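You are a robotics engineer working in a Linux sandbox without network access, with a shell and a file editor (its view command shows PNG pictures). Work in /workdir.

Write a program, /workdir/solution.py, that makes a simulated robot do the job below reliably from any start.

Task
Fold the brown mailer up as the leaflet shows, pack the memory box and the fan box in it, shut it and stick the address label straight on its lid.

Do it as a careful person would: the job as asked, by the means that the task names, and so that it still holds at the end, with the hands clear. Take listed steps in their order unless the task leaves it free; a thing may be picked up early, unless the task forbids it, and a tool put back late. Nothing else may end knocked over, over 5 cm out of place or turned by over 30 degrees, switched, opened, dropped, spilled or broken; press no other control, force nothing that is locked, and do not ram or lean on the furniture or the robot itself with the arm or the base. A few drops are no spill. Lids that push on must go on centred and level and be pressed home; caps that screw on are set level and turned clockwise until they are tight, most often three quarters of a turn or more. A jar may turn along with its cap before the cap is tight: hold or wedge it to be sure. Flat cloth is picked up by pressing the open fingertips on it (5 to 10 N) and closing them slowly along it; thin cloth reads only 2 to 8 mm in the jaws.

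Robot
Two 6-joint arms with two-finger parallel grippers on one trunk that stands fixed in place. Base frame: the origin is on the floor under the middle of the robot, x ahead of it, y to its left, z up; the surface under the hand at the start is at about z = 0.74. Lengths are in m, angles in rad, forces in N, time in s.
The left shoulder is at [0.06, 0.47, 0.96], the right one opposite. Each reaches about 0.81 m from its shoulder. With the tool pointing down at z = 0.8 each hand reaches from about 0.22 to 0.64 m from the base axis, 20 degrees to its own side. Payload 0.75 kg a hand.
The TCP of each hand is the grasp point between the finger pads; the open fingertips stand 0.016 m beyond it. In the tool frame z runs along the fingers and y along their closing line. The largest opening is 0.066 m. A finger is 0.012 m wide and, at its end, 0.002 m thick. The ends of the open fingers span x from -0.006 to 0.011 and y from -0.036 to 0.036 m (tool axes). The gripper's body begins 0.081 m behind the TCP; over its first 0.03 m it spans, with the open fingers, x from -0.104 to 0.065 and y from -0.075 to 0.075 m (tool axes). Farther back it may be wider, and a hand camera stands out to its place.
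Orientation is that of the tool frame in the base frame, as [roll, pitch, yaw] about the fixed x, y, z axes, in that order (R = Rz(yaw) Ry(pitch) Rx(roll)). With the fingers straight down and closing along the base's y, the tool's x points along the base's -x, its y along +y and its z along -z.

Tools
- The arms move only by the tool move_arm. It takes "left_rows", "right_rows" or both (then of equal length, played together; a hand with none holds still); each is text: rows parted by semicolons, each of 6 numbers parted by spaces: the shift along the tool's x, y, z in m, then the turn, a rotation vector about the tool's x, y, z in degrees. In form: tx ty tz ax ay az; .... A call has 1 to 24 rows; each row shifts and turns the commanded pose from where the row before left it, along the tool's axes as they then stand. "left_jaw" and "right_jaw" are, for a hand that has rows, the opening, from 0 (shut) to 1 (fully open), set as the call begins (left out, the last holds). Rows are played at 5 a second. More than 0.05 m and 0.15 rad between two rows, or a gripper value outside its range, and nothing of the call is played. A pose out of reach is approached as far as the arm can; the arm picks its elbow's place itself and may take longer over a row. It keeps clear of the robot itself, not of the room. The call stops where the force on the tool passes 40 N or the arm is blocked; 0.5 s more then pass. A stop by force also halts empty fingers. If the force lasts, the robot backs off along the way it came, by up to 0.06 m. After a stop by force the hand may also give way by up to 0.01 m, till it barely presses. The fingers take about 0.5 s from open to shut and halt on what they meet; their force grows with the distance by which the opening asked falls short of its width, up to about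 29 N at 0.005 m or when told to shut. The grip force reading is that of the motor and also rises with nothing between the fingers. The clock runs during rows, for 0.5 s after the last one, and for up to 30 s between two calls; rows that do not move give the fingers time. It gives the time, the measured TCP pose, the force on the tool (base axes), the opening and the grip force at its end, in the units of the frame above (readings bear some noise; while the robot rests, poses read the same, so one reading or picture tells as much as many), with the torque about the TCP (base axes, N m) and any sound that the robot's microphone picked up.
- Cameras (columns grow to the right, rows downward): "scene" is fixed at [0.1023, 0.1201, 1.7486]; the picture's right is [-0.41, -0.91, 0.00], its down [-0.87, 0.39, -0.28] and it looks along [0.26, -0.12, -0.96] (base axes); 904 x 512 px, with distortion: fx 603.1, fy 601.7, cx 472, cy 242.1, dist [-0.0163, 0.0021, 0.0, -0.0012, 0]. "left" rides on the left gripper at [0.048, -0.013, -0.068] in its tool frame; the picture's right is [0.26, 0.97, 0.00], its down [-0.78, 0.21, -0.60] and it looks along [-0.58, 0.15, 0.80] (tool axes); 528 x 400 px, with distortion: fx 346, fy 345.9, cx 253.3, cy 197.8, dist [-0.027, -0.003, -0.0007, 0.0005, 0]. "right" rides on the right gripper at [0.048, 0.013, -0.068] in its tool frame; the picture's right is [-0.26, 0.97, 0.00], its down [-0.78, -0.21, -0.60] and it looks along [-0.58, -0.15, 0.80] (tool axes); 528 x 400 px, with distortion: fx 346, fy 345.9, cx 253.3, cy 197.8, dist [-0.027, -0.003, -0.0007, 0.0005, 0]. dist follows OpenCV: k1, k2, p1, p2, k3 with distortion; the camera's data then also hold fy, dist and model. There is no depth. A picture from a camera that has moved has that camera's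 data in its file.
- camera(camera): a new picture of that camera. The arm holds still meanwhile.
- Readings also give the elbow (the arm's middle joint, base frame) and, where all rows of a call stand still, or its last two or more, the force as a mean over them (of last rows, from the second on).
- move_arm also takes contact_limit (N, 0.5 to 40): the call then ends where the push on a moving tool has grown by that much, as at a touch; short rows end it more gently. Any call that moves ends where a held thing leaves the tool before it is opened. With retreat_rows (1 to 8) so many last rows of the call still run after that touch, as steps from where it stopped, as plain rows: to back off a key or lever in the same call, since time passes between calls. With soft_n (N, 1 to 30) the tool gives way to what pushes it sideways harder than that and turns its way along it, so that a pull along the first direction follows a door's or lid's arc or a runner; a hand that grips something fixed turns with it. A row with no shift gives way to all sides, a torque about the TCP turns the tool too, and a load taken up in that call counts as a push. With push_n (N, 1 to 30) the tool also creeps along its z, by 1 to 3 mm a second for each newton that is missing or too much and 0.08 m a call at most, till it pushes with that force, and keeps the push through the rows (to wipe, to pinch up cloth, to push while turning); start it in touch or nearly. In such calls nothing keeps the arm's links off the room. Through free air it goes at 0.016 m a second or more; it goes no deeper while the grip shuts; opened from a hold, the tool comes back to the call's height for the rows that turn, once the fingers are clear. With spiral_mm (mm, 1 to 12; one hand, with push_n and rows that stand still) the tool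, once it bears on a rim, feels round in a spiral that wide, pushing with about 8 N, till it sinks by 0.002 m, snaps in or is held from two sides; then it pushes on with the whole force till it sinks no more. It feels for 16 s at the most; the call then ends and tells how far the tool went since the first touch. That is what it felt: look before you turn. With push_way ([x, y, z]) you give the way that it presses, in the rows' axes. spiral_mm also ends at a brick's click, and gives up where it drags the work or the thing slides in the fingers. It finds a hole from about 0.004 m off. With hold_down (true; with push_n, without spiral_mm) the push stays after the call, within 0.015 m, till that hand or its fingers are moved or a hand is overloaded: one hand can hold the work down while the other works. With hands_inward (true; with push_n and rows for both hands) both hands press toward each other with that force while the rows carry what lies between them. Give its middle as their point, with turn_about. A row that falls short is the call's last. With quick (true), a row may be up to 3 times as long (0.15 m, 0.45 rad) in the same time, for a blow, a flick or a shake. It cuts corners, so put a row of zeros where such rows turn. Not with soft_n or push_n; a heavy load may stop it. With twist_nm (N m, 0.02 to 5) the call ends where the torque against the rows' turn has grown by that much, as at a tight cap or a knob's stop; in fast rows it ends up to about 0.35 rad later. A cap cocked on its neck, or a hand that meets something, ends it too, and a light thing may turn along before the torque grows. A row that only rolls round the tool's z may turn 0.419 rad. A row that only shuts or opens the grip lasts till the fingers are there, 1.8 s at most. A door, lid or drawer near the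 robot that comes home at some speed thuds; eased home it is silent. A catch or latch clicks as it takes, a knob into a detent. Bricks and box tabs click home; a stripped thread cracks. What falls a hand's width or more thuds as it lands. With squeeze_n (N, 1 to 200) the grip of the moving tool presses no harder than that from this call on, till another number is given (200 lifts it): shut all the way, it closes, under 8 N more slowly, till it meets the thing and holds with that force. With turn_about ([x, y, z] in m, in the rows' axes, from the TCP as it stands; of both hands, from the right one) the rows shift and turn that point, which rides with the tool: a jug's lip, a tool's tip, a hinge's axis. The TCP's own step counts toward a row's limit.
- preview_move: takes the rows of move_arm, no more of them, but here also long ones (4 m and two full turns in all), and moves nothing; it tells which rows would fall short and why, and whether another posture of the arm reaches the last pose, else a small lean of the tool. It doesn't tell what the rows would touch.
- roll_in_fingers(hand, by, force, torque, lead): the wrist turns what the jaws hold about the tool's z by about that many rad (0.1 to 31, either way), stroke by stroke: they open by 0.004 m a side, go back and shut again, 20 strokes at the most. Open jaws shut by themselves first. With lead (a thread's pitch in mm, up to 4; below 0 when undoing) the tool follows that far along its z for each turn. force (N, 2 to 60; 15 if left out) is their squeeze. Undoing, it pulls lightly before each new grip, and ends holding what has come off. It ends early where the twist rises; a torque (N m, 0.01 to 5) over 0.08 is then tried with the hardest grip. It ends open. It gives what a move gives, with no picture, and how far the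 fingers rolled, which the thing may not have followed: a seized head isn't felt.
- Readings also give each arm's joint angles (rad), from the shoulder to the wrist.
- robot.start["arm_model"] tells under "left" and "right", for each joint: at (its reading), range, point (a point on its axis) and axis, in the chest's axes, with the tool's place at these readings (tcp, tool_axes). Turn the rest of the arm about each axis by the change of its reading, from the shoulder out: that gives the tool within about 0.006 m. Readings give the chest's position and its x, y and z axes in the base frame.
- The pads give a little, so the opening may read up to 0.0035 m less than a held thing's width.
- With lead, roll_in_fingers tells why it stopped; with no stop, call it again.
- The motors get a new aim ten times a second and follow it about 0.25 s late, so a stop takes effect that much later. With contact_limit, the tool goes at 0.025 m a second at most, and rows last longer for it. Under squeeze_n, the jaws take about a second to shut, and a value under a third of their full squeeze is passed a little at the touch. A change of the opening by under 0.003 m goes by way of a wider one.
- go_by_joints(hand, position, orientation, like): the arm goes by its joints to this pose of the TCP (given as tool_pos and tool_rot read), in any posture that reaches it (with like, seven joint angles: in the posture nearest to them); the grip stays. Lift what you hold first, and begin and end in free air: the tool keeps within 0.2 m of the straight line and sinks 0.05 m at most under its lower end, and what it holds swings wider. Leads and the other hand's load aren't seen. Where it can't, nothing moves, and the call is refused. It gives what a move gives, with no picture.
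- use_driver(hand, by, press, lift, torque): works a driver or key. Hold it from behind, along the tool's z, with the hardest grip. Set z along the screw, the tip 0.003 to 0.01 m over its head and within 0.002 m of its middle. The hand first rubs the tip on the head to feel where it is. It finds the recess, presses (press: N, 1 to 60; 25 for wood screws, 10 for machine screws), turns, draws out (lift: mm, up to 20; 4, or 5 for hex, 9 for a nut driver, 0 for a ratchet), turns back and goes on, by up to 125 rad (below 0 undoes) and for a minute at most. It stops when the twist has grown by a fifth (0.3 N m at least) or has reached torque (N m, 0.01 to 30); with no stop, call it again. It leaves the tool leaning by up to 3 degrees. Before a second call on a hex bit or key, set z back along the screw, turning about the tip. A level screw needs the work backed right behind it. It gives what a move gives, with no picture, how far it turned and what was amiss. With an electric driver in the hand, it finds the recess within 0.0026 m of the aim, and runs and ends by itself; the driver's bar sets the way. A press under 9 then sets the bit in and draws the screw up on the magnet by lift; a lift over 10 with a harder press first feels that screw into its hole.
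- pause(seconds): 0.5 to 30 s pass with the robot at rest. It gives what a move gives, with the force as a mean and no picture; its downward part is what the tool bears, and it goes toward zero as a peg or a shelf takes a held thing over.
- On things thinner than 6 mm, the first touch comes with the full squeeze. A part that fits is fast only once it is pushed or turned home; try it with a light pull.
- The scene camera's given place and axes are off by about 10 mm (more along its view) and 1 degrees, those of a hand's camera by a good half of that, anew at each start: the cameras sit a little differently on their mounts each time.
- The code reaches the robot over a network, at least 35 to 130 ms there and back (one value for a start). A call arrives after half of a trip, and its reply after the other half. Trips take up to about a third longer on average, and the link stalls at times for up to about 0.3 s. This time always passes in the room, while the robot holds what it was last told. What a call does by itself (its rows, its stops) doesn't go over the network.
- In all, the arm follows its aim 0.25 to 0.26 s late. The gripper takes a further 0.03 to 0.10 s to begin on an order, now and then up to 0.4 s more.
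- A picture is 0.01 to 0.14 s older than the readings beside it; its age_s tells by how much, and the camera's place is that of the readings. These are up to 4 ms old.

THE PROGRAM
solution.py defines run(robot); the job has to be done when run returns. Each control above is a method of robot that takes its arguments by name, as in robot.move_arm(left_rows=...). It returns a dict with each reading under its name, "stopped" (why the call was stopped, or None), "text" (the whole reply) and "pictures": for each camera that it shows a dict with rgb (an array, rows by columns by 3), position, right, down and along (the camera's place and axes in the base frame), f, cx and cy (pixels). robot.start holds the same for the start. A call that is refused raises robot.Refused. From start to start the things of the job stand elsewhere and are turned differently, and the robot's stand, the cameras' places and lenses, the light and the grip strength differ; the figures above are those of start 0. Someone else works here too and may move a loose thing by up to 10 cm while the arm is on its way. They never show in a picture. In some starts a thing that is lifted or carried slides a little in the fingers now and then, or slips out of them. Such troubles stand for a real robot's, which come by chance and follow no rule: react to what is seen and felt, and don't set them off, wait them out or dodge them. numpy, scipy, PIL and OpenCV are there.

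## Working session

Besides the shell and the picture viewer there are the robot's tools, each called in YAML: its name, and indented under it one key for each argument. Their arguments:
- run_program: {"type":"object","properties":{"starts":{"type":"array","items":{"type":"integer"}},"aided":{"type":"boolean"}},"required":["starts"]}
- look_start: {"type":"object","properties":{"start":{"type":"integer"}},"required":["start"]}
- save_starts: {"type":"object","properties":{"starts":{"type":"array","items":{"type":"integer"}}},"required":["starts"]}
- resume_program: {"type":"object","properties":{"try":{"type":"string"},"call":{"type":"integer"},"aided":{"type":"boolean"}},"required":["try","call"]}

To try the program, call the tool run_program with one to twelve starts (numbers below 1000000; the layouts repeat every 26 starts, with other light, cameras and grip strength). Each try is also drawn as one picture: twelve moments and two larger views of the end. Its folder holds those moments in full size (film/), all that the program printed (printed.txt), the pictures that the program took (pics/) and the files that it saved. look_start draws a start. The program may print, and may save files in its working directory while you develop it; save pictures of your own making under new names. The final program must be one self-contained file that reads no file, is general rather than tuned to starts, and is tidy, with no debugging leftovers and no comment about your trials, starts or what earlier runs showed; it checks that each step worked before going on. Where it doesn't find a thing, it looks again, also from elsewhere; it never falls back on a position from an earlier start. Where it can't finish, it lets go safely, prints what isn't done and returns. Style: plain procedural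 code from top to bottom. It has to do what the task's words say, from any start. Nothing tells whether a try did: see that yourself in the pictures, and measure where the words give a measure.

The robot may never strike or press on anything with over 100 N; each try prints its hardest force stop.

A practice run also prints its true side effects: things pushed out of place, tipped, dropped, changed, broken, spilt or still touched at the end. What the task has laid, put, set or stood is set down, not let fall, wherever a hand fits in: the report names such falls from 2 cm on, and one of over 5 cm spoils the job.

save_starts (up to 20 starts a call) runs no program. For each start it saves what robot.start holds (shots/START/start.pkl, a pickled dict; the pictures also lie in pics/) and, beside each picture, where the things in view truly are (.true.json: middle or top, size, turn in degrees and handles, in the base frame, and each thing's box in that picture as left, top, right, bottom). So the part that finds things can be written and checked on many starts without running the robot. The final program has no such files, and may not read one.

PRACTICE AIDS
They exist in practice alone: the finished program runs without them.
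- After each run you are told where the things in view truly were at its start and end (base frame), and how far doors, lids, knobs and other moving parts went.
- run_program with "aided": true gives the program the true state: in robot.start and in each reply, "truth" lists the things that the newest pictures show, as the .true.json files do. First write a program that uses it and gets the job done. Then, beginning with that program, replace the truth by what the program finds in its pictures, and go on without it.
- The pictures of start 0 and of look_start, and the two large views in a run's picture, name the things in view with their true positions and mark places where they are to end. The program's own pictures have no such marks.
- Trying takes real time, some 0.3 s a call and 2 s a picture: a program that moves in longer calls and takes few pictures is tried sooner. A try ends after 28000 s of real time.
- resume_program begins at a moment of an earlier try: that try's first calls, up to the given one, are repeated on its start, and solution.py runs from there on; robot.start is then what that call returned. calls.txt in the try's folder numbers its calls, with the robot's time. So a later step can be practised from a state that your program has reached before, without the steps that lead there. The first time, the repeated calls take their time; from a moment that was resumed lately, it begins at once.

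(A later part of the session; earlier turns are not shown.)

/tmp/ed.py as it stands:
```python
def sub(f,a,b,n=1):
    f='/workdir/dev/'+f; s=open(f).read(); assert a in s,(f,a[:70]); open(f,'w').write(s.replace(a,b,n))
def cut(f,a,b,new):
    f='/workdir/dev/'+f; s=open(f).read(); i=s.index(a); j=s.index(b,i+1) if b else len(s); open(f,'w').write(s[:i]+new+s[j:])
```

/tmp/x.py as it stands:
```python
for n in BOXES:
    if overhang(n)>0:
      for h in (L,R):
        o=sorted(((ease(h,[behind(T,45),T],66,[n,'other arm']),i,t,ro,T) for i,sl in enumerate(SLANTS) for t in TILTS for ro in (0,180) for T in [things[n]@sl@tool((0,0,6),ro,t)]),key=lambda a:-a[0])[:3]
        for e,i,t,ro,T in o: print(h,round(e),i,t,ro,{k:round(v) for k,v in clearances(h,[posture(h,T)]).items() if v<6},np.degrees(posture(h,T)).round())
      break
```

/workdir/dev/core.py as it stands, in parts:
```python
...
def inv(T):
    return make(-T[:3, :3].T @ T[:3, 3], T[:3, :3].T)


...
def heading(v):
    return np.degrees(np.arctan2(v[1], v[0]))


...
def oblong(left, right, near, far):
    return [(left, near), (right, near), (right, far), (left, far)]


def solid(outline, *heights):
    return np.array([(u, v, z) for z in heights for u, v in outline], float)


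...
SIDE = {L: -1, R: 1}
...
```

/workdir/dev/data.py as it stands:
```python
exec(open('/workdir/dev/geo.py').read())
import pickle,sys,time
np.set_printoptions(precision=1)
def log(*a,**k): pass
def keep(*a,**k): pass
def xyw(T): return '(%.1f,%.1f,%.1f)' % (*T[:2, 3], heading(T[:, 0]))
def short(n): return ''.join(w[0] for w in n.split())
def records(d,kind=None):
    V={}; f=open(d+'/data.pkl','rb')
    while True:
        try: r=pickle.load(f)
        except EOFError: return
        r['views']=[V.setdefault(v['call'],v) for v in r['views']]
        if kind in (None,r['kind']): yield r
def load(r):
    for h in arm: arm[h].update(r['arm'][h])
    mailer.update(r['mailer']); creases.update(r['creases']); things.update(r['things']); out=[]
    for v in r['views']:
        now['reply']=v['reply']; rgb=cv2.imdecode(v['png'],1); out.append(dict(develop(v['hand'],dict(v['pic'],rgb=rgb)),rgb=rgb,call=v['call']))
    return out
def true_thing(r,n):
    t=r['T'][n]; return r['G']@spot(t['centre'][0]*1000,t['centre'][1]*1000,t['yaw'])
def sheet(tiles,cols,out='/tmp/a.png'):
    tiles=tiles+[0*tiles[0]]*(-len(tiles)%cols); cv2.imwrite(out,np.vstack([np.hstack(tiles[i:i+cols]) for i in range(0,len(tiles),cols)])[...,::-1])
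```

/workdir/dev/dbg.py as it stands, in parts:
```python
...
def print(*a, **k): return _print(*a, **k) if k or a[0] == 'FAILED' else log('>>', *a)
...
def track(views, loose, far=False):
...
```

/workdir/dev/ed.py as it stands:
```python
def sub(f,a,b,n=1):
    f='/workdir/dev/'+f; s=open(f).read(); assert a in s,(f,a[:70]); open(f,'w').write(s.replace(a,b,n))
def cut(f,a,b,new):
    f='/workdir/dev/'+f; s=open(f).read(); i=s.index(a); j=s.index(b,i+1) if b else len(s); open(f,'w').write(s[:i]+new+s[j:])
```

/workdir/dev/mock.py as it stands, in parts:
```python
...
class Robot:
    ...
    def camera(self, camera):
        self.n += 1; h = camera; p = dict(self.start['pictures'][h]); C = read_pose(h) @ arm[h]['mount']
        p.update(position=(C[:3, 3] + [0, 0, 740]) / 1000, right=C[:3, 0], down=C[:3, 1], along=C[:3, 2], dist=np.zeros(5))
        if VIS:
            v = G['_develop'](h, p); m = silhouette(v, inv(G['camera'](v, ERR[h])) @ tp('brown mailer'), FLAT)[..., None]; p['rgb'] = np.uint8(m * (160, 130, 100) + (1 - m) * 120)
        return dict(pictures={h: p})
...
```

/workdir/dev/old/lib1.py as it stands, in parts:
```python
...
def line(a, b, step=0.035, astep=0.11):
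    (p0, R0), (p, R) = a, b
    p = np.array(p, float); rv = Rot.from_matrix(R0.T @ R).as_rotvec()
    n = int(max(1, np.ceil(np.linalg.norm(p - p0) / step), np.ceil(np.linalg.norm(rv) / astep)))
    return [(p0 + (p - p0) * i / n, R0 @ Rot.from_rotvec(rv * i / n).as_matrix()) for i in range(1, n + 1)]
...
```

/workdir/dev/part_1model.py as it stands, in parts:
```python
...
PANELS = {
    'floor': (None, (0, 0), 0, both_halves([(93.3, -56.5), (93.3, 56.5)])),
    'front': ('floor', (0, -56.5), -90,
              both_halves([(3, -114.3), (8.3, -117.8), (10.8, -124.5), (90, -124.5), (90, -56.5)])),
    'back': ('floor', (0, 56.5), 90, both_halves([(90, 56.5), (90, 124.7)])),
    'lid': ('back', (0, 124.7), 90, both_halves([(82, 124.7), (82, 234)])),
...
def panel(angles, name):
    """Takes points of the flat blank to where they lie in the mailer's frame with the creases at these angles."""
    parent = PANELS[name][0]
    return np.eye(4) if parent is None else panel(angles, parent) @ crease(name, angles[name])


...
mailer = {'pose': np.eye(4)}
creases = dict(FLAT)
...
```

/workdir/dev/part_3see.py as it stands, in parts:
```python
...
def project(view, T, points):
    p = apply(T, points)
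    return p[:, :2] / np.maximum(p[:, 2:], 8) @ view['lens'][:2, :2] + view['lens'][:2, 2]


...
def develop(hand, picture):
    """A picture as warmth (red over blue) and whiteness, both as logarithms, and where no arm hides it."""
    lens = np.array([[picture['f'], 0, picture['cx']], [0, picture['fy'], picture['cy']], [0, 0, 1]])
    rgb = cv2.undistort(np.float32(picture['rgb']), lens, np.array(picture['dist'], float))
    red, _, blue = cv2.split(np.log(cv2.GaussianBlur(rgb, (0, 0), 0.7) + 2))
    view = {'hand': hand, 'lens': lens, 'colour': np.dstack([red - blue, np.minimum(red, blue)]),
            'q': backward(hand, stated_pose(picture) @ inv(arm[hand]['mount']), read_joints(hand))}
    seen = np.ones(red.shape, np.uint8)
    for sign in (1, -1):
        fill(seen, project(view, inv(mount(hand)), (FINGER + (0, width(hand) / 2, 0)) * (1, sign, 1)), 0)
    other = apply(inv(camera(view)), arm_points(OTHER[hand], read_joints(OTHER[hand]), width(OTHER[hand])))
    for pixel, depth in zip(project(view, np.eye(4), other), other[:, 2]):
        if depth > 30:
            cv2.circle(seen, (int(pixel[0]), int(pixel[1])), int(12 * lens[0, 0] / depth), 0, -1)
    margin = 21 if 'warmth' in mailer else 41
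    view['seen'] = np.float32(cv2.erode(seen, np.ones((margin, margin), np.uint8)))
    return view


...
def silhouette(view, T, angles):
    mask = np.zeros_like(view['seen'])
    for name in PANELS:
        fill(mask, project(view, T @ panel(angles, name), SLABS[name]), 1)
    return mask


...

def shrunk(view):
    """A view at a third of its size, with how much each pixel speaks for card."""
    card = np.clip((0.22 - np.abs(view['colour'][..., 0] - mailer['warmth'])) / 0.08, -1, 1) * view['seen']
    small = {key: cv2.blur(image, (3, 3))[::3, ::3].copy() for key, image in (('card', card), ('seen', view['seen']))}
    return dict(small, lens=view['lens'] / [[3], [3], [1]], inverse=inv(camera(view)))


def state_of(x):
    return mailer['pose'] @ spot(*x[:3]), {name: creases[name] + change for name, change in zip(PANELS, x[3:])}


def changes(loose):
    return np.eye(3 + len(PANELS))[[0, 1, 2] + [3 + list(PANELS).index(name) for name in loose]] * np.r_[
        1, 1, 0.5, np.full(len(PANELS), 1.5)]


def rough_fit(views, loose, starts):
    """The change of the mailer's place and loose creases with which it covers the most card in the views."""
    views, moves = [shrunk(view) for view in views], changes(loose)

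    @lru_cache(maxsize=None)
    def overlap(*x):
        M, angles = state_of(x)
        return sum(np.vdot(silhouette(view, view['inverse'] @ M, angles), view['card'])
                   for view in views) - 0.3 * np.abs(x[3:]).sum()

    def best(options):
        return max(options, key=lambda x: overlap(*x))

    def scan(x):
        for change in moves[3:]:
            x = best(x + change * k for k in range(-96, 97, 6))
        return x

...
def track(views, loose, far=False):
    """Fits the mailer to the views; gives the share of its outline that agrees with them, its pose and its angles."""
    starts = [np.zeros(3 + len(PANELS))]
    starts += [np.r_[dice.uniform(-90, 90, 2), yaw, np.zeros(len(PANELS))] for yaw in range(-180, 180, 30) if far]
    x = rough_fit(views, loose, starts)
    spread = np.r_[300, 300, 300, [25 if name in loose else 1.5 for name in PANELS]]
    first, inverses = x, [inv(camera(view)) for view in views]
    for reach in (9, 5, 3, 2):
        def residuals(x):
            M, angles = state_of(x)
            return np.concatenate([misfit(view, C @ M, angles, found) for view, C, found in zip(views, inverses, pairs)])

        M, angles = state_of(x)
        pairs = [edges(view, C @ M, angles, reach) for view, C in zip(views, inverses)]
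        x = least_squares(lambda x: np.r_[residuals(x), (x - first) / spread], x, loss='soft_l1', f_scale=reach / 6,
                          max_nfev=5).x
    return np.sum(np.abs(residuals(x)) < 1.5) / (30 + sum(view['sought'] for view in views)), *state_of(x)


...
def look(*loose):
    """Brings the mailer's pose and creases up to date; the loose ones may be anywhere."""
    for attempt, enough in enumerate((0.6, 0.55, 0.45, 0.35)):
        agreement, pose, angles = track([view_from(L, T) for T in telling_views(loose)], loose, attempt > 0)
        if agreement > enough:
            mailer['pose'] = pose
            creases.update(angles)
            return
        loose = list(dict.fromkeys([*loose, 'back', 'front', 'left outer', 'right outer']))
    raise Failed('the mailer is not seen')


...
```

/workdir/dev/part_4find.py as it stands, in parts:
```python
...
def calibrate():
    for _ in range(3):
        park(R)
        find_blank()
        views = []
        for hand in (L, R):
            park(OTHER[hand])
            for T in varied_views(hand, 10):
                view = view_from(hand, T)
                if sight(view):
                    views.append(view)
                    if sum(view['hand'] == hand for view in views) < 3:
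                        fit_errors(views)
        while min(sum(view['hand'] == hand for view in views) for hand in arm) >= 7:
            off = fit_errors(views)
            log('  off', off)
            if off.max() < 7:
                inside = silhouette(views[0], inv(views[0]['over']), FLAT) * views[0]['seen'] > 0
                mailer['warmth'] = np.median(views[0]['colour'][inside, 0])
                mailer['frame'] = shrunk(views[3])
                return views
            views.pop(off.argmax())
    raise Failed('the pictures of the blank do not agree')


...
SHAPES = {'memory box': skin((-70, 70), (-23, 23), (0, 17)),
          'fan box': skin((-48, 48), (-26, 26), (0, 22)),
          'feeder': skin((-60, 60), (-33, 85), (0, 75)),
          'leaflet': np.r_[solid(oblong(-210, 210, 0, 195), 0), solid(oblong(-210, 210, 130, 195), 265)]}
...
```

```bash
cd /workdir/dev; cat part_7shut.py part_8label.py; cat mock.py | cut -c1-220
```

```text
# ---------------------------------------------------------------- packing

LEAN = 9


def in_tray(name):
    """The boxes lie one on the other in the middle, where the wings and the tuck flap pass them."""
    return mailer['pose'] @ shift(0, -4, 3 if name == 'memory box' else 20)


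def overhang(name):
    """How far a box reaches out of the room that is meant for it."""
    return (np.abs(apply(inv(in_tray(name)) @ things[name], SHAPES[name]))[:, :2] - (73.5, 34)).max()


def packing_holds(name, pose):
    return [hold for _, hold in grasps(L, name, pose, (0, 15, -15), SLANTS[:1])]


def fetch(name):
    """Brings a box to where the left hand can take it for packing, or at least nearer to that."""
    def nearer(place):
        return apart(place, MIDDLE) < apart(things[name], MIDDLE) - 50

    for suits, hand in product((lambda place: packing_holds(name, place), nearer), (R, L)):
        if shift_box(hand, name, suits):
            return
    raise Failed('no hand reaches the ' + name)


def lower_in(name, hold):
    """The hand comes down ahead of the folded wing and leans away from the upright lid."""
    end = turn(UP, 0 if hold[0, 0] > 0 else 180)
    place = above(in_tray(name), 4) @ turn((1, 0, 0), LEAN, (0, -24, 0))
    bring_box(L, name, SLANTS[0], hold, place @ shift(0, -12, 92 - place[2, 3]) @ end)
    move(L, place @ shift(0, 0, 70 - place[2, 3]) @ end @ hold, step=8)
    set_down(L, name, hold, place @ end)
    move(L, behind(aim(L), 35))
    note(name, in_tray(name) @ end)


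def straighten(name):
    hold = turn((1, 0, 0), LEAN) @ tool((0, 0, 9), 0)
    T = min(things[name], things[name] @ turn(UP, 180), key=lambda pose: askew(pose, mailer['pose'])) @ hold
    travel(L, behind(T, 80), np.ptp(SHAPES[name][:, 1]) + 11)
    move(L, T, step=10)
    grip(L, 0)
    settle(L, above(in_tray(name) @ inv(T @ inv(hold)) @ where(L), 4))
    grip(L, width(L) + 8)
    move(L, behind(aim(L), 80), step=15)
    note(name, in_tray(name) @ hold @ inv(T) @ things[name])


def pack():
    for name in BOXES:
        while overhang(name) > 0:
            turn_for_packing()
            with attempt():
                if overhang(name) < 30:
                    straighten(name)
                elif not packing_holds(name, things[name]):
                    fetch(name)
                    continue
                elif locate(L, name) and (holds := packing_holds(name, things[name])):
                    lower_in(name, holds[0])
            locate(L, name)


# ---------------------------------------------------------------- shutting the lid

def crease_wing(side):
    """One open finger pushes the wing round; then the jaws pinch it against the lid."""
    def at(u, v):
        toward = 90 + s * np.interp(u, (70, 125), (90, 120))
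        tilt = np.interp(u, (45, 125), (62, 40 if side == L else 70))
        return lid @ tool((s * u, v, 128), toward, tilt, toward) @ shift(0, s * 33, 0)

    s, name = SIDE[side], side + ' wing'
    lid = placed('lid') @ inv(panel({**FLAT, 'back': 90}, 'lid'))
    path = [at(82 + 46 * cos(a) + 4 * sin(a), 56.5 - 46 * sin(a) + 6 * cos(a))
            for a in np.linspace(min(creases[name], 90) - 16, 90, 11)] + [at(u, 14.5) for u in (70, 55, 37)]
    travel(L, behind(path[0], 40), 66, path)
    move(L, *path, step=12)
    grip(L, 20)
    tell(name, [L])
    wait(8)
    grip(L, 66)
    move(L, behind(aim(L), 95), step=15)
    creases[name] = 95


def fold_right_wing():
    while creases['right wing'] < 88:
        turn_right_side_out()
        with attempt('right wing', 'back'):
            hold_down(ON_LEFT_WALL)
            crease_wing(R)


def crease_tuck():
    def poses(hold, first, last):
        return [mailer['pose'] @ T for T in folding('tuck', hold, {**creases, 'tuck': first}, {'tuck': last})]

    holds = [bite(-56, 277, toward, up) for toward in (-20, -32, -45) for up in (1, -1)]
    hold = max(holds, key=lambda hold: ease(L, poses(hold, 0, 100)[::6], 3, PANELS))
    path = poses(hold, creases['tuck'], 100)
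    travel(L, behind(path[0], 55), 40, path)
    move(L, path[0], step=12)
    grip(L, 0)
    move(L, *path)
    tell('tuck bent', [L])
    wait(7)
    move(L, *poses(hold, 100, 58))
    grip(L, 16)
    move(L, behind(aim(L), 55))
    creases['tuck'] = 58


def lower_lid():
    """One open finger keeps the tuck flap bent in while the other presses the lid down."""
    def at(lid, tuck):
        tip = apply(panel({**creases, 'lid': lid, 'tuck': tuck}, 'tuck'), (-25, 271, 0))
        lean = max(-5, lid - np.degrees(np.arccos((37 * sin(tuck) + 2) / gap)))
        return mailer['pose'] @ tool(tip, 180, lean, 90) @ shift(0, gap / 2, 0)

    gap = 60
    stages = [(creases['lid'], creases['tuck'] - 8), (15, 72), (42, 82), (50, 100), (55, 114), (68, 110)]
    travel(L, above(at(*stages[0]), 30), gap)
    for first, last in zip(stages, stages[1:]):
        move(L, *[at(*stage) for stage in np.linspace(first, last, 6)], step=12)
        if last[0] > 45:
            settle(L, at(*last), 3)
        tell(last, [L])
    move(L, mailer['pose'] @ tool((-25, -10, 70), 180, -8, 90) @ shift(0, -gap / 2, 0), step=3, angle=3)
    bear(L, 8)
    tell('down', [L])
    wait(8)
    let_up()
    move(L, above(aim(L), 40), step=5, press=0 * UP)
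    creases.update({'lid': 90, 'tuck': 90})


def shut():
    while creases['lid'] + creases['back'] < 173:
        fold_right_wing()
        turn_for_packing()
        if creases['left wing'] < 88:
            with attempt('left wing', 'back'):
                hold_down(ON_RIGHT_WALL)
                crease_wing(L)
        elif creases['tuck'] < 45:
            with attempt('tuck', 'back'):
                hold_down(ON_RIGHT_WALL)
                crease_tuck()
        else:
            with attempt('lid', 'tuck'):
                hold_down(BY_RIGHT_WALL)
                lower_lid()


# ---------------------------------------------------------------- the label

LABELLING = spot(390, 170, -72)


def push_to_labelling():
    fingers = tool((-101, 0, 25), 180, 25, 0)
    while not lies_at(LABELLING):
        with attempt('floor'):
            stand_back()
            travel(L, mailer['pose'] @ shift(-15, 0, 0) @ fingers, 66)
            move(L, *[T @ fingers for T in through([mailer['pose'], mailer['pose'], LABELLING], 6, 2)], step=6)
            move(L, behind(aim(L), 40))
            mailer['pose'] = LABELLING


def at_label_end(fingers, pitch, lift, gap):
    """The lower finger under the label's free end, which it has bent up by the angle lift."""
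    end = things['feeder'] @ shift(5, -33 - 24 * cos(lift), 75 + 24 * sin(lift))
    return end @ turn((-1, 0, 0), pitch) @ shift(0, 11, gap / 2) @ fingers


def peeling(fingers, pitch, last):
    """The poses with which the hand gets under the label's end, bends it up, and draws the label off."""
    under = at_label_end(fingers, pitch, -5, 36)
    ahead = make(-15 * things['feeder'][:3, 1]) @ under
    return ([above(ahead, 27), ahead, under],
            [at_label_end(fingers, pitch, lift, 36) for lift in np.linspace(5, pitch - 5, 7)],
            [things['feeder'] @ shift(5, v, 75) @ turn((-1, 0, 0), angle) @ shift(0, -46 - v, 1.5) @ fingers
             for angle, v in np.linspace((pitch, -33), (last, 62), 16)])


def over_lid(fingers, height):
    """The hand at this height over the lid, with the label's far end lying at the lid's back edge."""
    return (mailer['pose'] @ shift(23, 57 - np.sqrt(100 ** 2 - height ** 2), 70 + height)
            @ turn((-1, 0, 0), max(18, 26 - height / 5)) @ fingers)


def peel_label():
    """Peels the label off by its free end; tells how the fingers stand to it."""
    def margin(way):
        courses = through(sum(peeling(*way), []), 8, 3), [over_lid(way[0], height) for height in (50, 5)]
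        return min(*[ease(R, poses, 36, ['feeder', 'other arm', *PANELS]) for poses in courses], 10)

    stances = [shift(0, 0, -1.5) @ bite(0, 0, toward, hand_up) for toward in (120, 133, 106, 94) for hand_up in (1, -1)]
    fingers, pitch, last = max(((stance, *angles) for angles in product((55, 60, 65), (36, 52))
                                for stance in stances), key=margin)
    (over, ahead, under), lifting, drawing = peeling(fingers, pitch, last)
    log('peel', heading(fingers[:, 2]), pitch, last, margin((fingers, pitch, last)))
    travel(R, over, 36, through([over, ahead, under, *lifting, *drawing], 8, 3))
    move(R, ahead, step=6)
    settle(R, under, 1.5)
    move(R, *lifting)
    for gap in (26, 16, 7):
        move(R, at_label_end(fingers, pitch, pitch - 5, gap), step=3, jaw=gap)
    grip(R, 0)
    tell('label gripped', [R])
    move(R, *drawing, above(drawing[-1], 25), step=4)
    arm[R]['load'] = apply(inv(fingers), skin((-43, 33), (0, 100), (-25, 0)))
    return fingers


def dab(v, height=69):
    return mailer['pose'] @ tool((20, v, height), 180, 25, 0)


def see_label(pose):
    view = view_of(L, apply(pose, solid(oblong(-60, 60, -80, 80), 0)), (220, 270), 15)
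    score, seen = search([view], 'label', pose, 25, 18)
    seen_thing('label', score, seen, [view], pose)
    if score < LOOKS['label'][1]:
        raise Failed('the label is not seen')
    return seen


def lay_label(fingers):
    """Lowers the label onto the lid, far end first; the left hand holds it there while the right one lets go."""
    hover = above(over_lid(fingers, 50), 20)
    travel(R, above(hover, 25))
    settle(R, hover)
    seen = see_label(mailer['pose'] @ shift(18, 57, 90) @ turn((-1, 0, 0), 30) @ shift(0, -57, 0))
    travel(L, behind(dab(20), 90), 20)
    settle(R, above(hover, -12))
    move(R, *[over_lid(fingers, height) for height in (50, 40, 30, 20, 10, 5)], step=3)
    tell('laid', [R])
    arm[R]['load'] = np.zeros((0, 3))
    move(L, dab(20, 80))
    move(L, dab(20), step=4)
    bear(L, 6)
    grip(R, 14)
    move(R, make(-22 * mailer['pose'][:3, 1] + 3 * UP) @ aim(R), step=3)
    move(R, above(aim(R), 40))
    move(L, dab(20, 82), step=5, press=0 * UP)


def press_label():
    for v in (-10, -20, -30, 0, 10, 30):
        move(L, dab(v, 82), jaw=40)
        move(L, dab(v), step=5)
        bear(L, 5)
        move(L, dab(v, 82), step=7, press=0 * UP)


def stick_label():
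    while not locate(R, 'feeder'):
        pass
    lay_label(peel_label())
    park(R)
    press_label()
    look('lid')
    see_label(mailer['pose'] @ shift(20, 0, 70))
# dry run: an ideal robot in an ideal world. mock.py start [V: draw pictures of the blank for the calibration] 
import sys, pickle, json, runpy, os, time, inspect, numpy as np, cv2
from scipy.spatial.transform import Rotation as Rot
s = int(sys.argv[1]); VIS = 'V' in sys.argv
G = runpy.run_path('/workdir/solution.py')['run'].__globals__; globals().update({k: v for k, v in G.items() if not k.startswith('__') and k != 's'})
TT = {}
for c in ['scene', 'left', 'right']:
    for t in json.load(open(f'/workdir/shots/{s}/pics/000_{c}.true.json'))['things']: TT[t['name']] = t
tp = lambda n: spot(TT[n]['centre'][0] * 1000, TT[n]['centre'][1] * 1000, TT[n]['yaw'])
LEAF = json.load(open('/workdir/dev/leaflets.json')) if os.path.exists('/workdir/dev/leaflets.json') else {}
class Robot:
    class Refused(Exception): pass
    def __init__(self):
        self.start = pickle.load(open(f'/workdir/shots/{s}/start.pkl', 'rb')); self.r = {k: v for k, v in self.start.items() if k not in ('arm_model', 'pictures')}; self.n = 0
    def move_arm(self, **k):
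        r = self.r = dict(self.r)
        for h in ('left', 'right'):
            if h + '_rows' not in k: continue
            T = make(np.array(r[h + '_tool_pos']) * 1000 - [0, 0, 740], Rot.from_euler('xyz', r[h + '_tool_rot']).as_matrix()); q = np.delete(r[h + '_joint angles'], 2)
            rows = k[h + '_rows'].split(';')
            for row in rows:
                v = np.array(row.split(), float); assert np.linalg.norm(v[:3]) < .05 and np.linalg.norm(v[3:]) < 8.59, v
                T = T @ make(v[:3] * 1000, spin(np.radians(v[3:]))); q0 = q; q = backward(h, T, q)
                if abs(q - q0).max() > .45: print('JUMP', h, np.degrees(q0).round(), np.degrees(q).round())
            r[h + '_tool_pos'] = list((T[:3, 3] + [0, 0, 740]) / 1000); r[h + '_tool_rot'] = list(Rot.from_matrix(T[:3, :3]).as_euler('xyz')); r[h + '_joint angles'] = list(np.insert(q, 2, 0))
            if h + '_jaw' in k: r[h + '_width'] = max(k[h + '_jaw'] * .066, now.get('thick', 0) / 1000)
        r['clock'] += .5 + .2 * len(rows)
        return r
    def go_by_joints(self, hand, position, orientation, like):
        r = self.r = dict(self.r); r[hand + '_tool_pos'] = position; r[hand + '_tool_rot'] = orientation; r[hand + '_joint angles'] = like; return r
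    def pause(self, seconds): self.r['clock'] += seconds; return self.r
    def camera(self, camera):
        self.n += 1; h = camera; p = dict(self.start['pictures'][h]); C = read_pose(h) @ arm[h]['mount']
        p.update(position=(C[:3, 3] + [0, 0, 740]) / 1000, right=C[:3, 0], down=C[:3, 1], along=C[:3, 2], dist=np.zeros(5))
        if VIS:
            v = G['_develop'](h, p); m = silhouette(v, inv(G['camera'](v, ERR[h])) @ tp('brown mailer'), FLAT)[..., None]; p['rgb'] = np.uint8(m * (160, 130, 100) + (1 - m) * 120)
        return dict(pictures={h: p})
ERR = {h: np.random.default_rng(s + len(h)).normal(size=17) * SPREAD for h in arm}
print = _print
os.makedirs(f'/tmp/m{s}', exist_ok=True); os.chdir(f'/tmp/m{s}'); open('log.txt', 'w')
r = Robot(); G['MOCK'] = True
def calibrate():
    mailer.update(pose=tp('brown mailer'), warmth=.5); mailer['frame'] = shrunk(picture(L)); park(R); park(L)
if not VIS: G['calibrate'] = calibrate
_match = match; G['match'] = lambda v, n, *a: (1, spot(*json.load(open('/workdir/dev/tables.json'))[str(s)], 0)) if n == 'table' else _match(v, n, *a)
def fake_search(views, name, near, reach, swing=180):
    if name in things or name == 'label': return 1, (near if reach < 200 else things[name])
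    return 1, tp(TNAME.get(name, name))
G.update(search=fake_search, find_leaflet=lambda v: (1, spot(*LEAF[str(s)])), track=lambda *a: (1, mailer['pose'], dict(creases)), where=aim, confirm=lambda *a: True, in_hand=lambda *a: True)
if 'F' in sys.argv: G['look'] = lambda *a: None
_grip = grip
def grip(h, gap, **k): _grip(h, gap, **k); return 8
G['grip'] = grip
_play = play; told = {}
def play(joints, *a, **k):
    for h, Q in joints.items():
        gap = (a[0] or {}).get(h, width(h)) if a else width(h)
        c = {n: round(float(v)) for n, v in clearances(h, Q[::-2], gap).items() if v < (-2 if n == 'table' else (0 if 'P' in sys.argv else -99) if n in PANELS else -99 if n in BOXES and 'B' not in sys.argv else 3)}
        d = max(np.linalg.norm(apply(true_pose(h, q), (0, 0, -217)) - SHOULDER[h]) for q in Q)
        if d > 565: c['wrist'] = -round(d)
        if min((Q - LOW).min(), (HIGH - Q).min()) < .045: c['q%d' % np.minimum(Q - LOW, HIGH - Q).min(0).argmin()] = round(np.degrees(min((Q - LOW).min(), (HIGH - Q).min())))
        if 'Y' in sys.argv and h == L:
            P = np.vstack([arm_points(h, q, gap) for q in Q]); P = P[(P[:, 2] < 125) & (P[:, 0] > 400)]; c.pop('beyond', 0)
            if len(P) and P[:, 1].max() > 590: p = P[P[:, 1].argmax()].round(); c['Y'] = -float(p[1] + p[0] / 1e3 + p[2] / 1e6).__round__(6)
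        if c and 'calibrate' not in [f.function for f in inspect.stack()[1:7]] and c.get('other arm', -99) < -20:
            key = h[0] + ':' + '<'.join([f.function for f in inspect.stack()[1:9] if f.function not in ('move', 'run', '<module>', 'travel', 'until', '<lambda>', 'grip', 'settle', 'bear')][:2]); o = told.setdefault(key, 
            for n, v in c.items(): o[n] = min(v, o.get(n, 999))
    return _play(joints, *a, **k)
G['play'] = play
_carry = carry; _drag = drag
def swept(*places):
    P = np.vstack([apply(T @ panel(creases, n), RIMS[n][0]) for T in through([mailer['pose'], *places], 10, 3) for n in PANELS])
    for n in SHAPES:
        d = outside(P, obstacles[n]).min()
        if d < 10 and things[n][2, 3] < 1: told.setdefault('SWEPT ' + inspect.stack()[2].function, {})[n] = round(d)
def carry(*p): swept(*p); _carry(*p)
def drag(p): swept(p); told['drag'] = round(apart(p, mailer['pose'])); _drag(p)
_set = set_down
def set_down(h, n, hold, p): told['sets'] = told.get('sets', '') + h[0] + n[0] + ' '; _set(h, n, hold, p)
G.update(carry=carry, drag=drag, set_down=set_down)
try: G['run'](r); print(s, 'mock ok', [l[:70] for l in open('log.txt') if l.startswith(('>>', 'NO'))][:4], round(r.r['clock']), 's', r.n, 'pics cpu %.0f' % time.process_time(), str(told).replace("'", ''))
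except Exception as e: print(s, repr(e), str(told).replace("'", ''), list(dict.fromkeys(l[:90].strip() for l in open('log.txt') if l.startswith(('>>', 'NO'))))[:3] if isinstance(e, Failed) else open('log.txt').read()[-40
if 'X' in sys.argv: exec(open('/tmp/x.py').read())
```

```bash
cd /workdir
cat dev/geo.py | cut -c1-200; cat > dev/tt.py <<'E'
# tt.py rundirs... : replays the tracker on saved looks
import sys,glob; sys.path.insert(0,'/workdir/dev')
from data import *
import data
ALL='A' in sys.argv; n=bad=0; E=[]
for d in sorted(sum([glob.glob('/workdir/runs/'+a) for a in sys.argv[1:]],[])):
    for r in records(d,'track'):
        if not r['T']: continue
        views=load(r); TA=r['TA']; M=true_thing(r,'brown mailer')
        if r['T']['brown mailer']['tilt']>4: continue
        if 'FIX' in globals(): pass
        exec(open('/tmp/fix.py').read())
        t=time.time(); a,P,A=track(views,r['loose']); D=inv(M)@P
        b=np.hypot(*D[:2,3])>3.5 or abs(heading(D[:,0]))>2 or any(abs(TA[k]-A[k])>12 for k in TA) or a<.6
        n+=1; bad+=b; E.append((*D[:2,3],heading(D[:,0])))
        if b or ALL: print(d[-11:],r['calls'],'%.2f'%a,xyw(D),*['%s=%.0f>%.0f/%.0f'%(short(k),creases[k],A[k],TA.get(k,np.nan)) for k in PANELS if k in r['loose'] or abs(TA.get(k,A[k])-A[k])>5],'BAD'*int(b))
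print(n,'looks',bad,'bad; rms',np.sqrt(np.mean(np.square(E),0)))
E
echo > /tmp/fix.py; python3 dev/tt.py '054_start26' 054_start43 A
```

```text
import glob
for f in ['/workdir/dev/core.py']+sorted(glob.glob('/workdir/dev/part_*.py')): exec(open(f).read())
np.set_printoptions(precision=0,suppress=True,linewidth=200)
for h in arm: arm[h].update(errors=np.zeros(17),q=np.array([0,.0,1.4,0,1.4,0]))
def at(x,y,yaw): return shift(x,y,0)@turn(UP,yaw)
def report(tag,poses,hand=L,states=None,gap=66,skip=()):
    for flip in (False,True):
        Q=follow(hand,poses,posture2(hand,poses[0],flip))
        if not allowed(Q) and flip: continue
        print(tag,'flip' if flip else '','OK ' if allowed(Q) else 'BAD',np.degrees(Q.min(0)),np.degrees(Q.max(0)),'minq4 %.0f'%np.degrees(abs(Q[:,4]).min()))
        if allowed(Q): break
    room={}; keep=dict(creases)
    for i,q in enumerate(Q):
        if states: creases.update(states[i])
        for k,v in clearances(hand,[q],gap).items():
            if v<room.get(k,(14,0))[0] and k not in skip: room[k]=(round(float(v)),i)
    creases.update(keep); print('    ',room)
def posture2(hand,T,flip=False):
    q=joints_for(hand,T)
    if (q[4]<0)!=flip: q=q*[1,1,1,1,-1,1]+[0,0,0,np.pi,0,np.pi]
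    return joints_for(hand,T,(q+np.pi)%(2*np.pi)-np.pi)
054_start26 116 0.94 (0.5,0.2,-0.1) f=0>0/0 
054_start26 137 0.92 (0.2,0.4,0.0) f=24>27/26 
054_start26 153 0.71 (-0.2,-0.2,0.1) f=88>187/86 lfe=-0>-0/-7 rfe=-0>-0/-7 BAD
054_start26 175 0.90 (-0.1,0.6,0.1) b=-0>0/-0 li=24>24/26 
054_start26 193 0.83 (0.3,0.4,0.3) b=40>31/30 li=30>28/27 
054_start26 208 0.82 (-0.7,1.0,0.0) b=88>89/90 lbe=-3>2/-19 li=28>27/nan rbe=0>-1/-19 BAD
054_start26 223 0.71 (-0.3,2.2,-0.5) f=80>91/80 l=2>-5/1 lfe=-7>-2/-7 lbe=87>87/84 rw=1>-5/1 
054_start26 239 0.89 (-0.1,0.1,0.4) lfe=-2>-9/-7 
054_start26 255 0.88 (0.0,0.2,0.3) lfe=87>91/82 
054_start26 279 0.88 (-1.7,1.2,-0.2) lfe=91>91/82 lo=52>46/nan li=35>34/nan 
054_start26 295 0.79 (-1.7,0.6,-0.2) lo=90>49/nan li=90>10/73 BAD
054_start26 309 0.90 (-1.3,1.3,-0.1) lo=49>52/nan li=73>13/64 BAD
054_start26 325 0.87 (-1.2,0.9,-0.2) lfe=91>91/85 lo=52>52/nan li=64>15/58 rfe=-7>3/-7 BAD
054_start26 337 0.71 (-3.0,0.7,0.2) lo=52>48/nan li=58>22/54 BAD
054_start26 350 0.89 (-1.1,0.9,-0.2) lo=48>47/nan li=54>11/54 BAD
054_start26 366 0.90 (-1.0,0.8,0.0) lo=47>51/nan li=54>11/58 BAD
054_start26 382 0.85 (-0.7,0.2,0.0) lo=51>51/nan li=58>18/58 BAD
054_start26 397 0.87 (-0.5,0.7,0.2) lo=51>52/nan li=58>10/58 BAD
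054_start43 107 0.95 (0.4,0.2,0.1) f=24>27/27 
054_start43 124 0.69 (0.5,0.5,-0.1) f=88>182/85 lfe=0>0/-8 rfe=-1>-1/-8 BAD
054_start43 147 0.85 (0.7,-0.6,-0.3) b=0>1/-0 li=24>24/nan 
054_start43 166 0.85 (0.3,0.2,-0.2) b=40>33/32 li=30>27/27 
054_start43 181 0.85 (0.2,1.4,-0.1) b=88>90/89 li=27>26/nan rbe=-1>-0/-18 BAD
054_start43 194 0.47 (-0.1,9.1,-1.4) f=82>93/82 b=89>88/78 l=2>-8/1 lbe=87>86/85 ro=-1>-9/-0 rw=1>-6/1 BAD
054_start43 208 0.89 (-0.2,0.4,-0.2) lfe=-8>-9/-8 
054_start43 224 0.92 (0.8,-0.1,-0.1) lfe=87>92/82 
054_start43 248 0.87 (-0.4,0.9,0.2) lo=52>45/nan li=35>33/nan 
054_start43 264 0.90 (-0.0,0.4,-0.0) lo=90>52/nan li=90>60/nan 
054_start43 280 0.87 (0.3,-0.4,-0.1) lfe=92>93/82 lo=90>17/nan li=90>93/nan 
29 looks 13 bad; rms [0.9 1.9 0.3]
```

```bash
cd /workdir; cat > dev/tv.py <<'E'
# tv.py dir:call ... : draws the tracker's fit
import sys,glob; sys.path.insert(0,'/workdir/dev')
from data import *
tiles=[]
for a in sys.argv[1:]:
    d,c=a.split(':')
    for r in records(glob.glob('/workdir/runs/'+d)[0],'track'):
        if r['calls']!=int(c): continue
        views=load(r); TA=r['TA']; exec(open('/tmp/fix.py').read()); s,P,A=track(views,r['loose']); print(s)
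        for v in views:
            im=cv2.undistort(v['rgb'],v['lens'],np.array([-0.027,-0.003,-0.0007,0.0005,0])); im=np.uint8(im*(.6+.4*v['seen'][...,None]))
            for n in PANELS: cv2.polylines(im,[np.int32(16*project(v,inv(camera(v))@P@panel(A,n),solid(PANELS[n][3],1.5)))],True,(0,255,0) if n in r['loose'] else (0,90,255),1,shift=4)
            tiles.append(im)
sheet(tiles,2)
E
python3 dev/tv.py 054_start26:153 054_start43:194 054_start43:264
```

```text
0.7056145675265554
0.4707692307692308
0.8950863213811421
```

View /tmp/a.png

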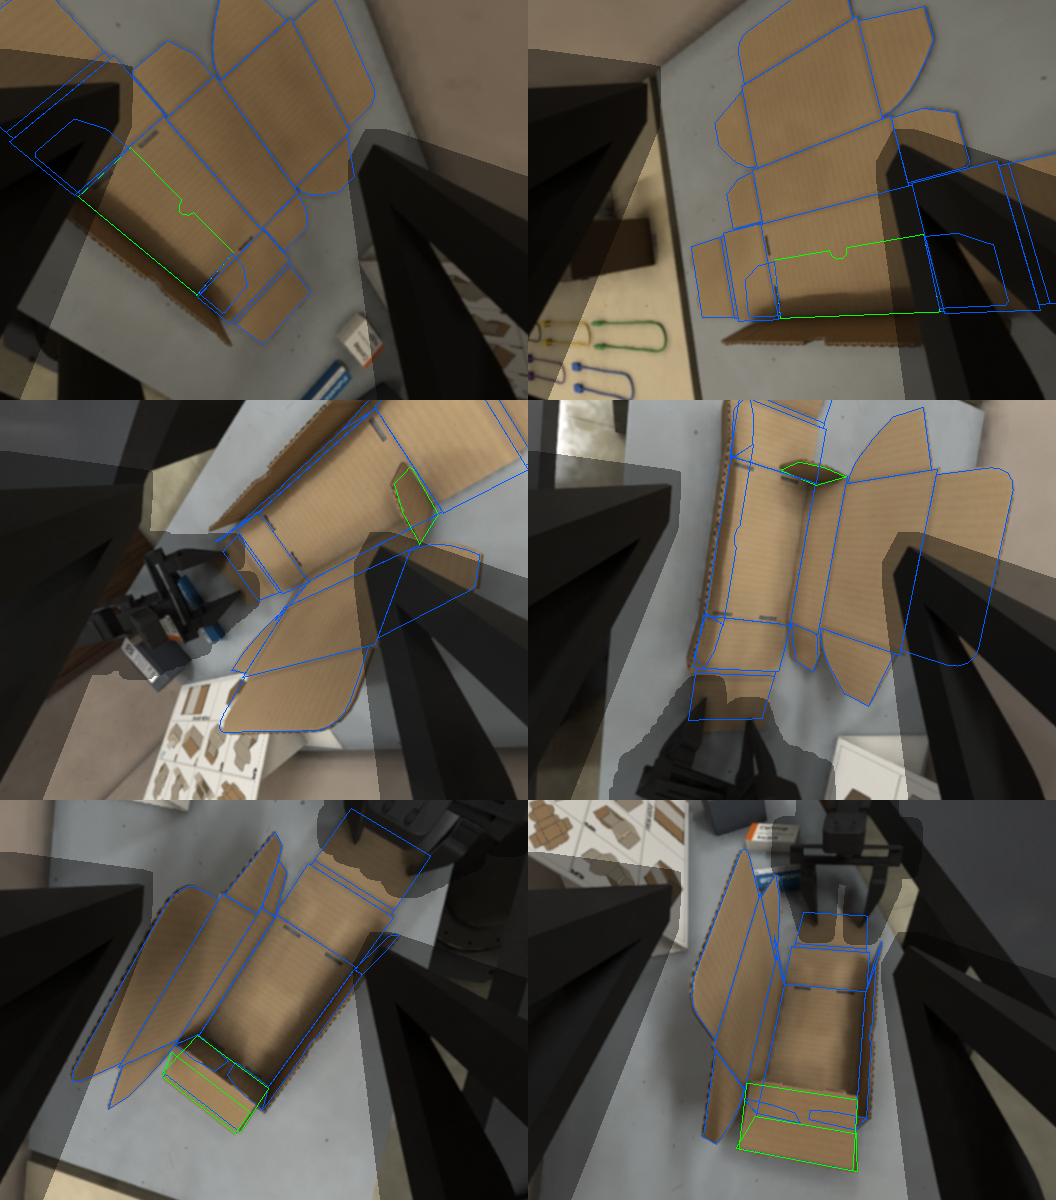

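```bash
cd /workdir; python3 - <<'E'
import sys; sys.path.insert(0,'dev')
from data import *
tiles=[]
for d in ('054_start26','054_start43'):
    I=[];O=[]
    for r in records('runs/'+d,'track'):
        if r['calls']>280: continue
        views=load(r); A={**r['found'][2],**r['TA']}; M=true_thing(r,'brown mailer')
        for v in views:
            m=silhouette(v,inv(camera(v))@M,A); k=np.ones((7,7),np.uint8)
            i=(cv2.erode(m,k)*v['seen'])>0; o=((cv2.dilate(m,np.ones((81,81),np.uint8))-cv2.dilate(m,k))*v['seen'])>0
            c=v['colour']-(mailer['warmth'],0); I.append(c[i]); O.append(c[o])
    print(mailer['warmth'])
    H=[np.histogram2d(*np.vstack(X).T[::-1],bins=(100,130),range=((1,5.6),(-1,1.6)))[0] for X in (I,O)]
    im=np.dstack([np.log1p(H[0])*28,np.log1p(H[1])*28,0*H[0]]).clip(0,255).astype(np.uint8); im=cv2.resize(im,None,fx=4,fy=4,interpolation=cv2.INTER_NEAREST)
    for w in np.arange(-.8,1.6,.2): x=int((w+1)/2.6*520); cv2.line(im,(x,0),(x,400),(70,70,160)); cv2.putText(im,'%.1f'%w,(x-10,12),0,.35,(255,255,255))
    for w in (2,3,4,5): y=int((w-1)/4.6*400); cv2.putText(im,str(w),(0,y),0,.4,(255,255,255))
    tiles.append(im)
sheet(tiles,2)
E
```

```text
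0.5957022
0.4564414
```

View /tmp/a.png

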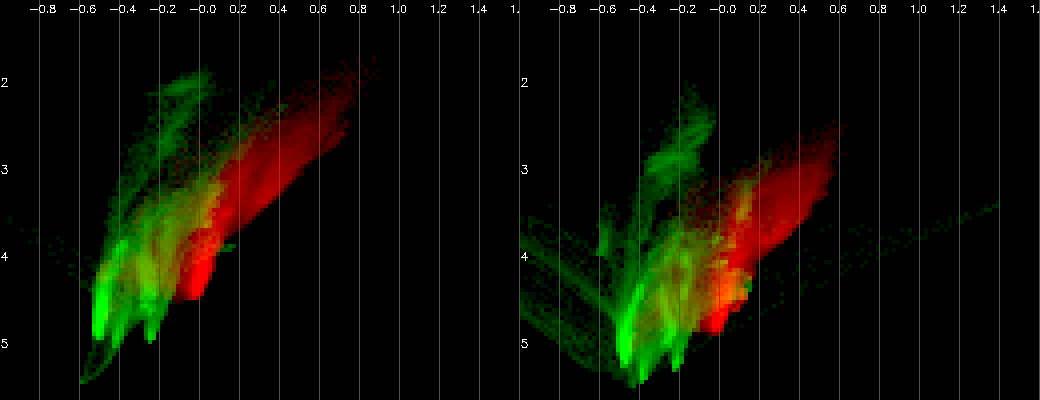

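```bash
cd /workdir/dev; python3 - <<'E'
from ed import *
f='part_3see.py'
sub(f,'''    card = np.clip((0.22 - np.abs(view['colour'][..., 0] - mailer['warmth'])) / 0.08, -1, 1) * view['seen']
''','''    card = np.clip((view['colour'] @ BROWN - mailer['brown'] + 0.16) / 0.07, -1, 1) * view['seen']
''')
sub(f,'''def shrunk(view):''','''BROWN = np.float32([1, 0.15])
WALLS = ('back', 'front')


def shrunk(view):''')
sub(f,"if 'warmth' in mailer","if 'brown' in mailer")
sub(f,"views, moves = [shrunk(view) for view in views], changes(loose)","views, moves = [shrunk(view) for view in views], changes(dict.fromkeys([*loose, *WALLS]))")
sub(f,'''        for change in moves[3:]:
            x = best(x + change * k for k in range(-96, 97, 6))
''','''        for name, change in zip(loose, moves[3:]):
            options = [x + change * k for k in range(-96, 97, 6)]
            x = best([x] + [option for option in options if -30 < state_of(option)[1][name] < 125])
''')
sub(f,"[25 if name in loose else 1.5 for name in PANELS]","[25 if name in (*loose, *WALLS) else 0.7 for name in PANELS]")
sub(f,"            creases.update(angles)\n","            creases.update({name: angles[name] for name in (*loose, *WALLS)})\n")
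sub(f,"[*loose, 'back', 'front', 'left outer', 'right outer']","[*loose, *WALLS, 'left outer', 'right outer']")
sub('part_4find.py',"mailer['warmth'] = np.median(views[0]['colour'][inside, 0])","mailer['brown'] = np.median(views[0]['colour'][inside] @ BROWN)")
sub('dbg.py',"mailer['warmth']","mailer['brown']")
sub('mock.py',"warmth=.5","brown=1.2")
E
cat > /tmp/fix.py <<'E'
if 'warmth' in r['mailer']:
    mailer['brown']=np.float32(mailer['warmth']+.15*(4.3 if mailer['warmth']>.5 else 4.7))
    for k in creases:
        if abs(creases[k])<10: creases[k]=0
    for s_ in SIDE:
        for w_,e_ in (('front',-7),('back',-18)):
            if creases[w_]>70 and creases[s_+' '+w_+' ear']<10: creases[s_+' '+w_+' ear']=e_
    if creases['left top']>60: creases.update({'left outer':50,'left top':35,'left inner':65})
E
cd ..; python3 dev/tt.py '054_start26' 054_start43 A
```

```text
054_start26 116 0.94 (0.5,0.2,-0.1) f=0>0/0 
054_start26 137 0.91 (0.2,0.4,0.0) f=24>27/26 
054_start26 153 0.93 (-0.2,-0.2,0.1) f=88>86/86 
054_start26 175 0.89 (-0.0,0.6,0.1) b=0>-0/-0 li=24>24/26 
054_start26 193 0.84 (0.4,0.4,0.3) b=40>30/30 li=30>28/27 
054_start26 208 0.87 (-0.6,1.0,0.0) b=88>89/90 li=28>27/nan 
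054_start26 223 0.86 (0.2,2.0,0.1) f=80>67/80 lbe=87>89/84 BAD
054_start26 239 0.89 (-0.1,0.2,0.4) lfe=-7>-9/-7 
054_start26 255 0.88 (0.0,0.3,0.3) lfe=87>91/82 
054_start26 279 0.88 (-1.7,1.2,-0.2) lfe=91>91/82 lo=52>46/nan li=35>35/nan 
054_start26 295 0.81 (-1.5,0.4,-0.1) lo=50>52/nan li=65>71/73 
054_start26 309 0.91 (-1.2,1.2,-0.1) lo=50>52/nan li=65>66/64 
054_start26 325 0.84 (-0.9,0.2,-0.1) f=86>109/86 lfe=91>91/85 lo=50>52/nan li=65>60/58 BAD
054_start26 337 0.78 (-1.2,0.3,0.4) f=86>140/86 lo=50>46/nan li=65>61/54 BAD
054_start26 350 0.91 (-0.9,0.9,-0.1) lo=50>47/nan li=65>49/54 
054_start26 366 0.90 (-0.7,0.7,0.1) lo=50>54/nan li=65>72/58 BAD
054_start26 382 0.93 (-0.2,0.1,0.1) lo=50>51/nan li=65>57/58 
054_start26 397 0.88 (-0.4,0.7,0.2) lo=50>52/nan li=65>65/58 
054_start43 107 0.95 (0.4,0.2,0.1) f=24>27/27 
054_start43 124 0.94 (0.5,0.5,-0.0) f=88>86/85 
054_start43 147 0.85 (0.6,-0.6,-0.3) b=0>1/-0 li=24>24/nan 
054_start43 166 0.85 (0.3,0.2,-0.2) b=40>32/32 li=30>27/27 
054_start43 181 0.90 (0.5,1.2,-0.2) b=88>89/89 li=27>25/nan 
054_start43 194 0.36 (0.2,26.9,-0.2) f=82>56/82 b=89>86/78 lbe=87>92/85 lw=0>7/-0 rfe=-7>-15/-8 rw=0>9/1 BAD
054_start43 208 0.80 (0.1,-0.1,-0.1) f=82>114/86 lfe=-7>-12/-8 BAD
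054_start43 224 0.92 (0.8,-0.0,-0.1) lfe=87>92/82 
054_start43 248 0.86 (-0.6,0.9,0.2) lo=52>45/nan li=35>33/nan 
054_start43 264 0.90 (-0.0,0.4,0.0) lo=50>51/nan li=65>60/nan 
054_start43 280 0.83 (0.6,-1.0,-0.2) lfe=92>92/82 lo=50>18/nan li=65>97/nan 
29 looks 6 bad; rms [0.7 5.  0.2]
```

```bash
cd /workdir; grep -h "seen.*off\|took\|set \|>>" runs/054_start*/log.txt | grep -v "stopped\|free way" | cut -c1-150 | head -40; python3 - <<'E'
import sys; sys.path.insert(0,'dev')
from data import *
tiles=[]
for d in ('054_start26','054_start33'):
    k=0
    for r in records('runs/'+d,'thing'):
        if r['near'] is None: continue
        v=load(r)[0]; k+=1
        if k>3: continue
        im=v['rgb'].copy(); im=np.uint8(im*(.6+.4*v['seen'][...,None])); S=SHAPES[r['name']]
        for T,c in ((r['near'],(0,255,0)),(r['pose'],(255,0,0))):
            cv2.polylines(im,[np.int32(16*project(v,inv(camera(v))@T,solid(oblong(S[:,0].min(),S[:,0].max(),S[:,1].min(),S[:,1].max()),S[:,2].max())))],True,c,1,shift=4)
        cv2.putText(im,'%s %d %.2f'%(d[-2:],r['calls'],r['score']),(5,20),0,.6,(255,255,0)); tiles.append(cv2.resize(im,None,fx=.75,fy=.75,interpolation=cv2.INTER_AREA))
sheet(tiles,3)
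E
```

```text
  #89 seen fan box 0.51 off(-3.0,1.0,0.0) err (-3.2,0.4,-0.1) z11 t0
  #91 took fan box r(258,114,5)e(-3,0,-1)F(5,-7,3)w50.4
  #95 seen fan box 0.34 off(-3.0,0.0,-0.0) err (-1.3,-1.2,0.1) z33 t0
  #99 set fan box r(297,99,9)e(1,2,1)F(7,-9,7)w50.4
  #95 seen memory box 0.27 off(0.0,0.0,0.0) err (-0.8,1.0,0.1) z8 t0
>> Trying again: the memory box is not where it was
  #106 seen memory box 0.28 off(-1.0,1.0,0.0) err (-1.8,1.0,-0.4) z8 t0
>> Trying again: the memory box is not where it was
  #117 seen memory box 0.28 off(-0.0,1.0,0.0) err (-0.8,1.0,0.1) z8 t0
>> Trying again: the memory box is not where it was
  #128 seen memory box 0.27 off(-5.0,1.0,0.0) err (-5.8,1.1,-0.4) z8 t0
>> Trying again: the memory box is not where it was
  #139 seen memory box 0.26 off(-5.0,1.0,0.0) err (-5.8,1.0,0.1) z8 t0
>> Trying again: the memory box is not where it was
  #150 seen memory box 0.27 off(-1.0,1.0,0.0) err (-1.8,1.0,-0.4) z8 t0
>> Trying again: the memory box is not where it was
  #161 seen memory box 0.29 off(-0.0,1.0,0.0) err (-0.8,1.0,0.1) z8 t0
>> Trying again: the memory box is not where it was
  #172 seen memory box 0.27 off(-1.0,1.0,0.0) err (-1.8,1.0,-0.4) z8 t0
>> Trying again: the memory box is not where it was
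  #183 seen memory box 0.27 off(-5.0,1.0,0.0) err (-5.8,1.0,0.1) z8 t0
>> Trying again: the memory box is not where it was
>> Trying again: the left arm does not reach
```

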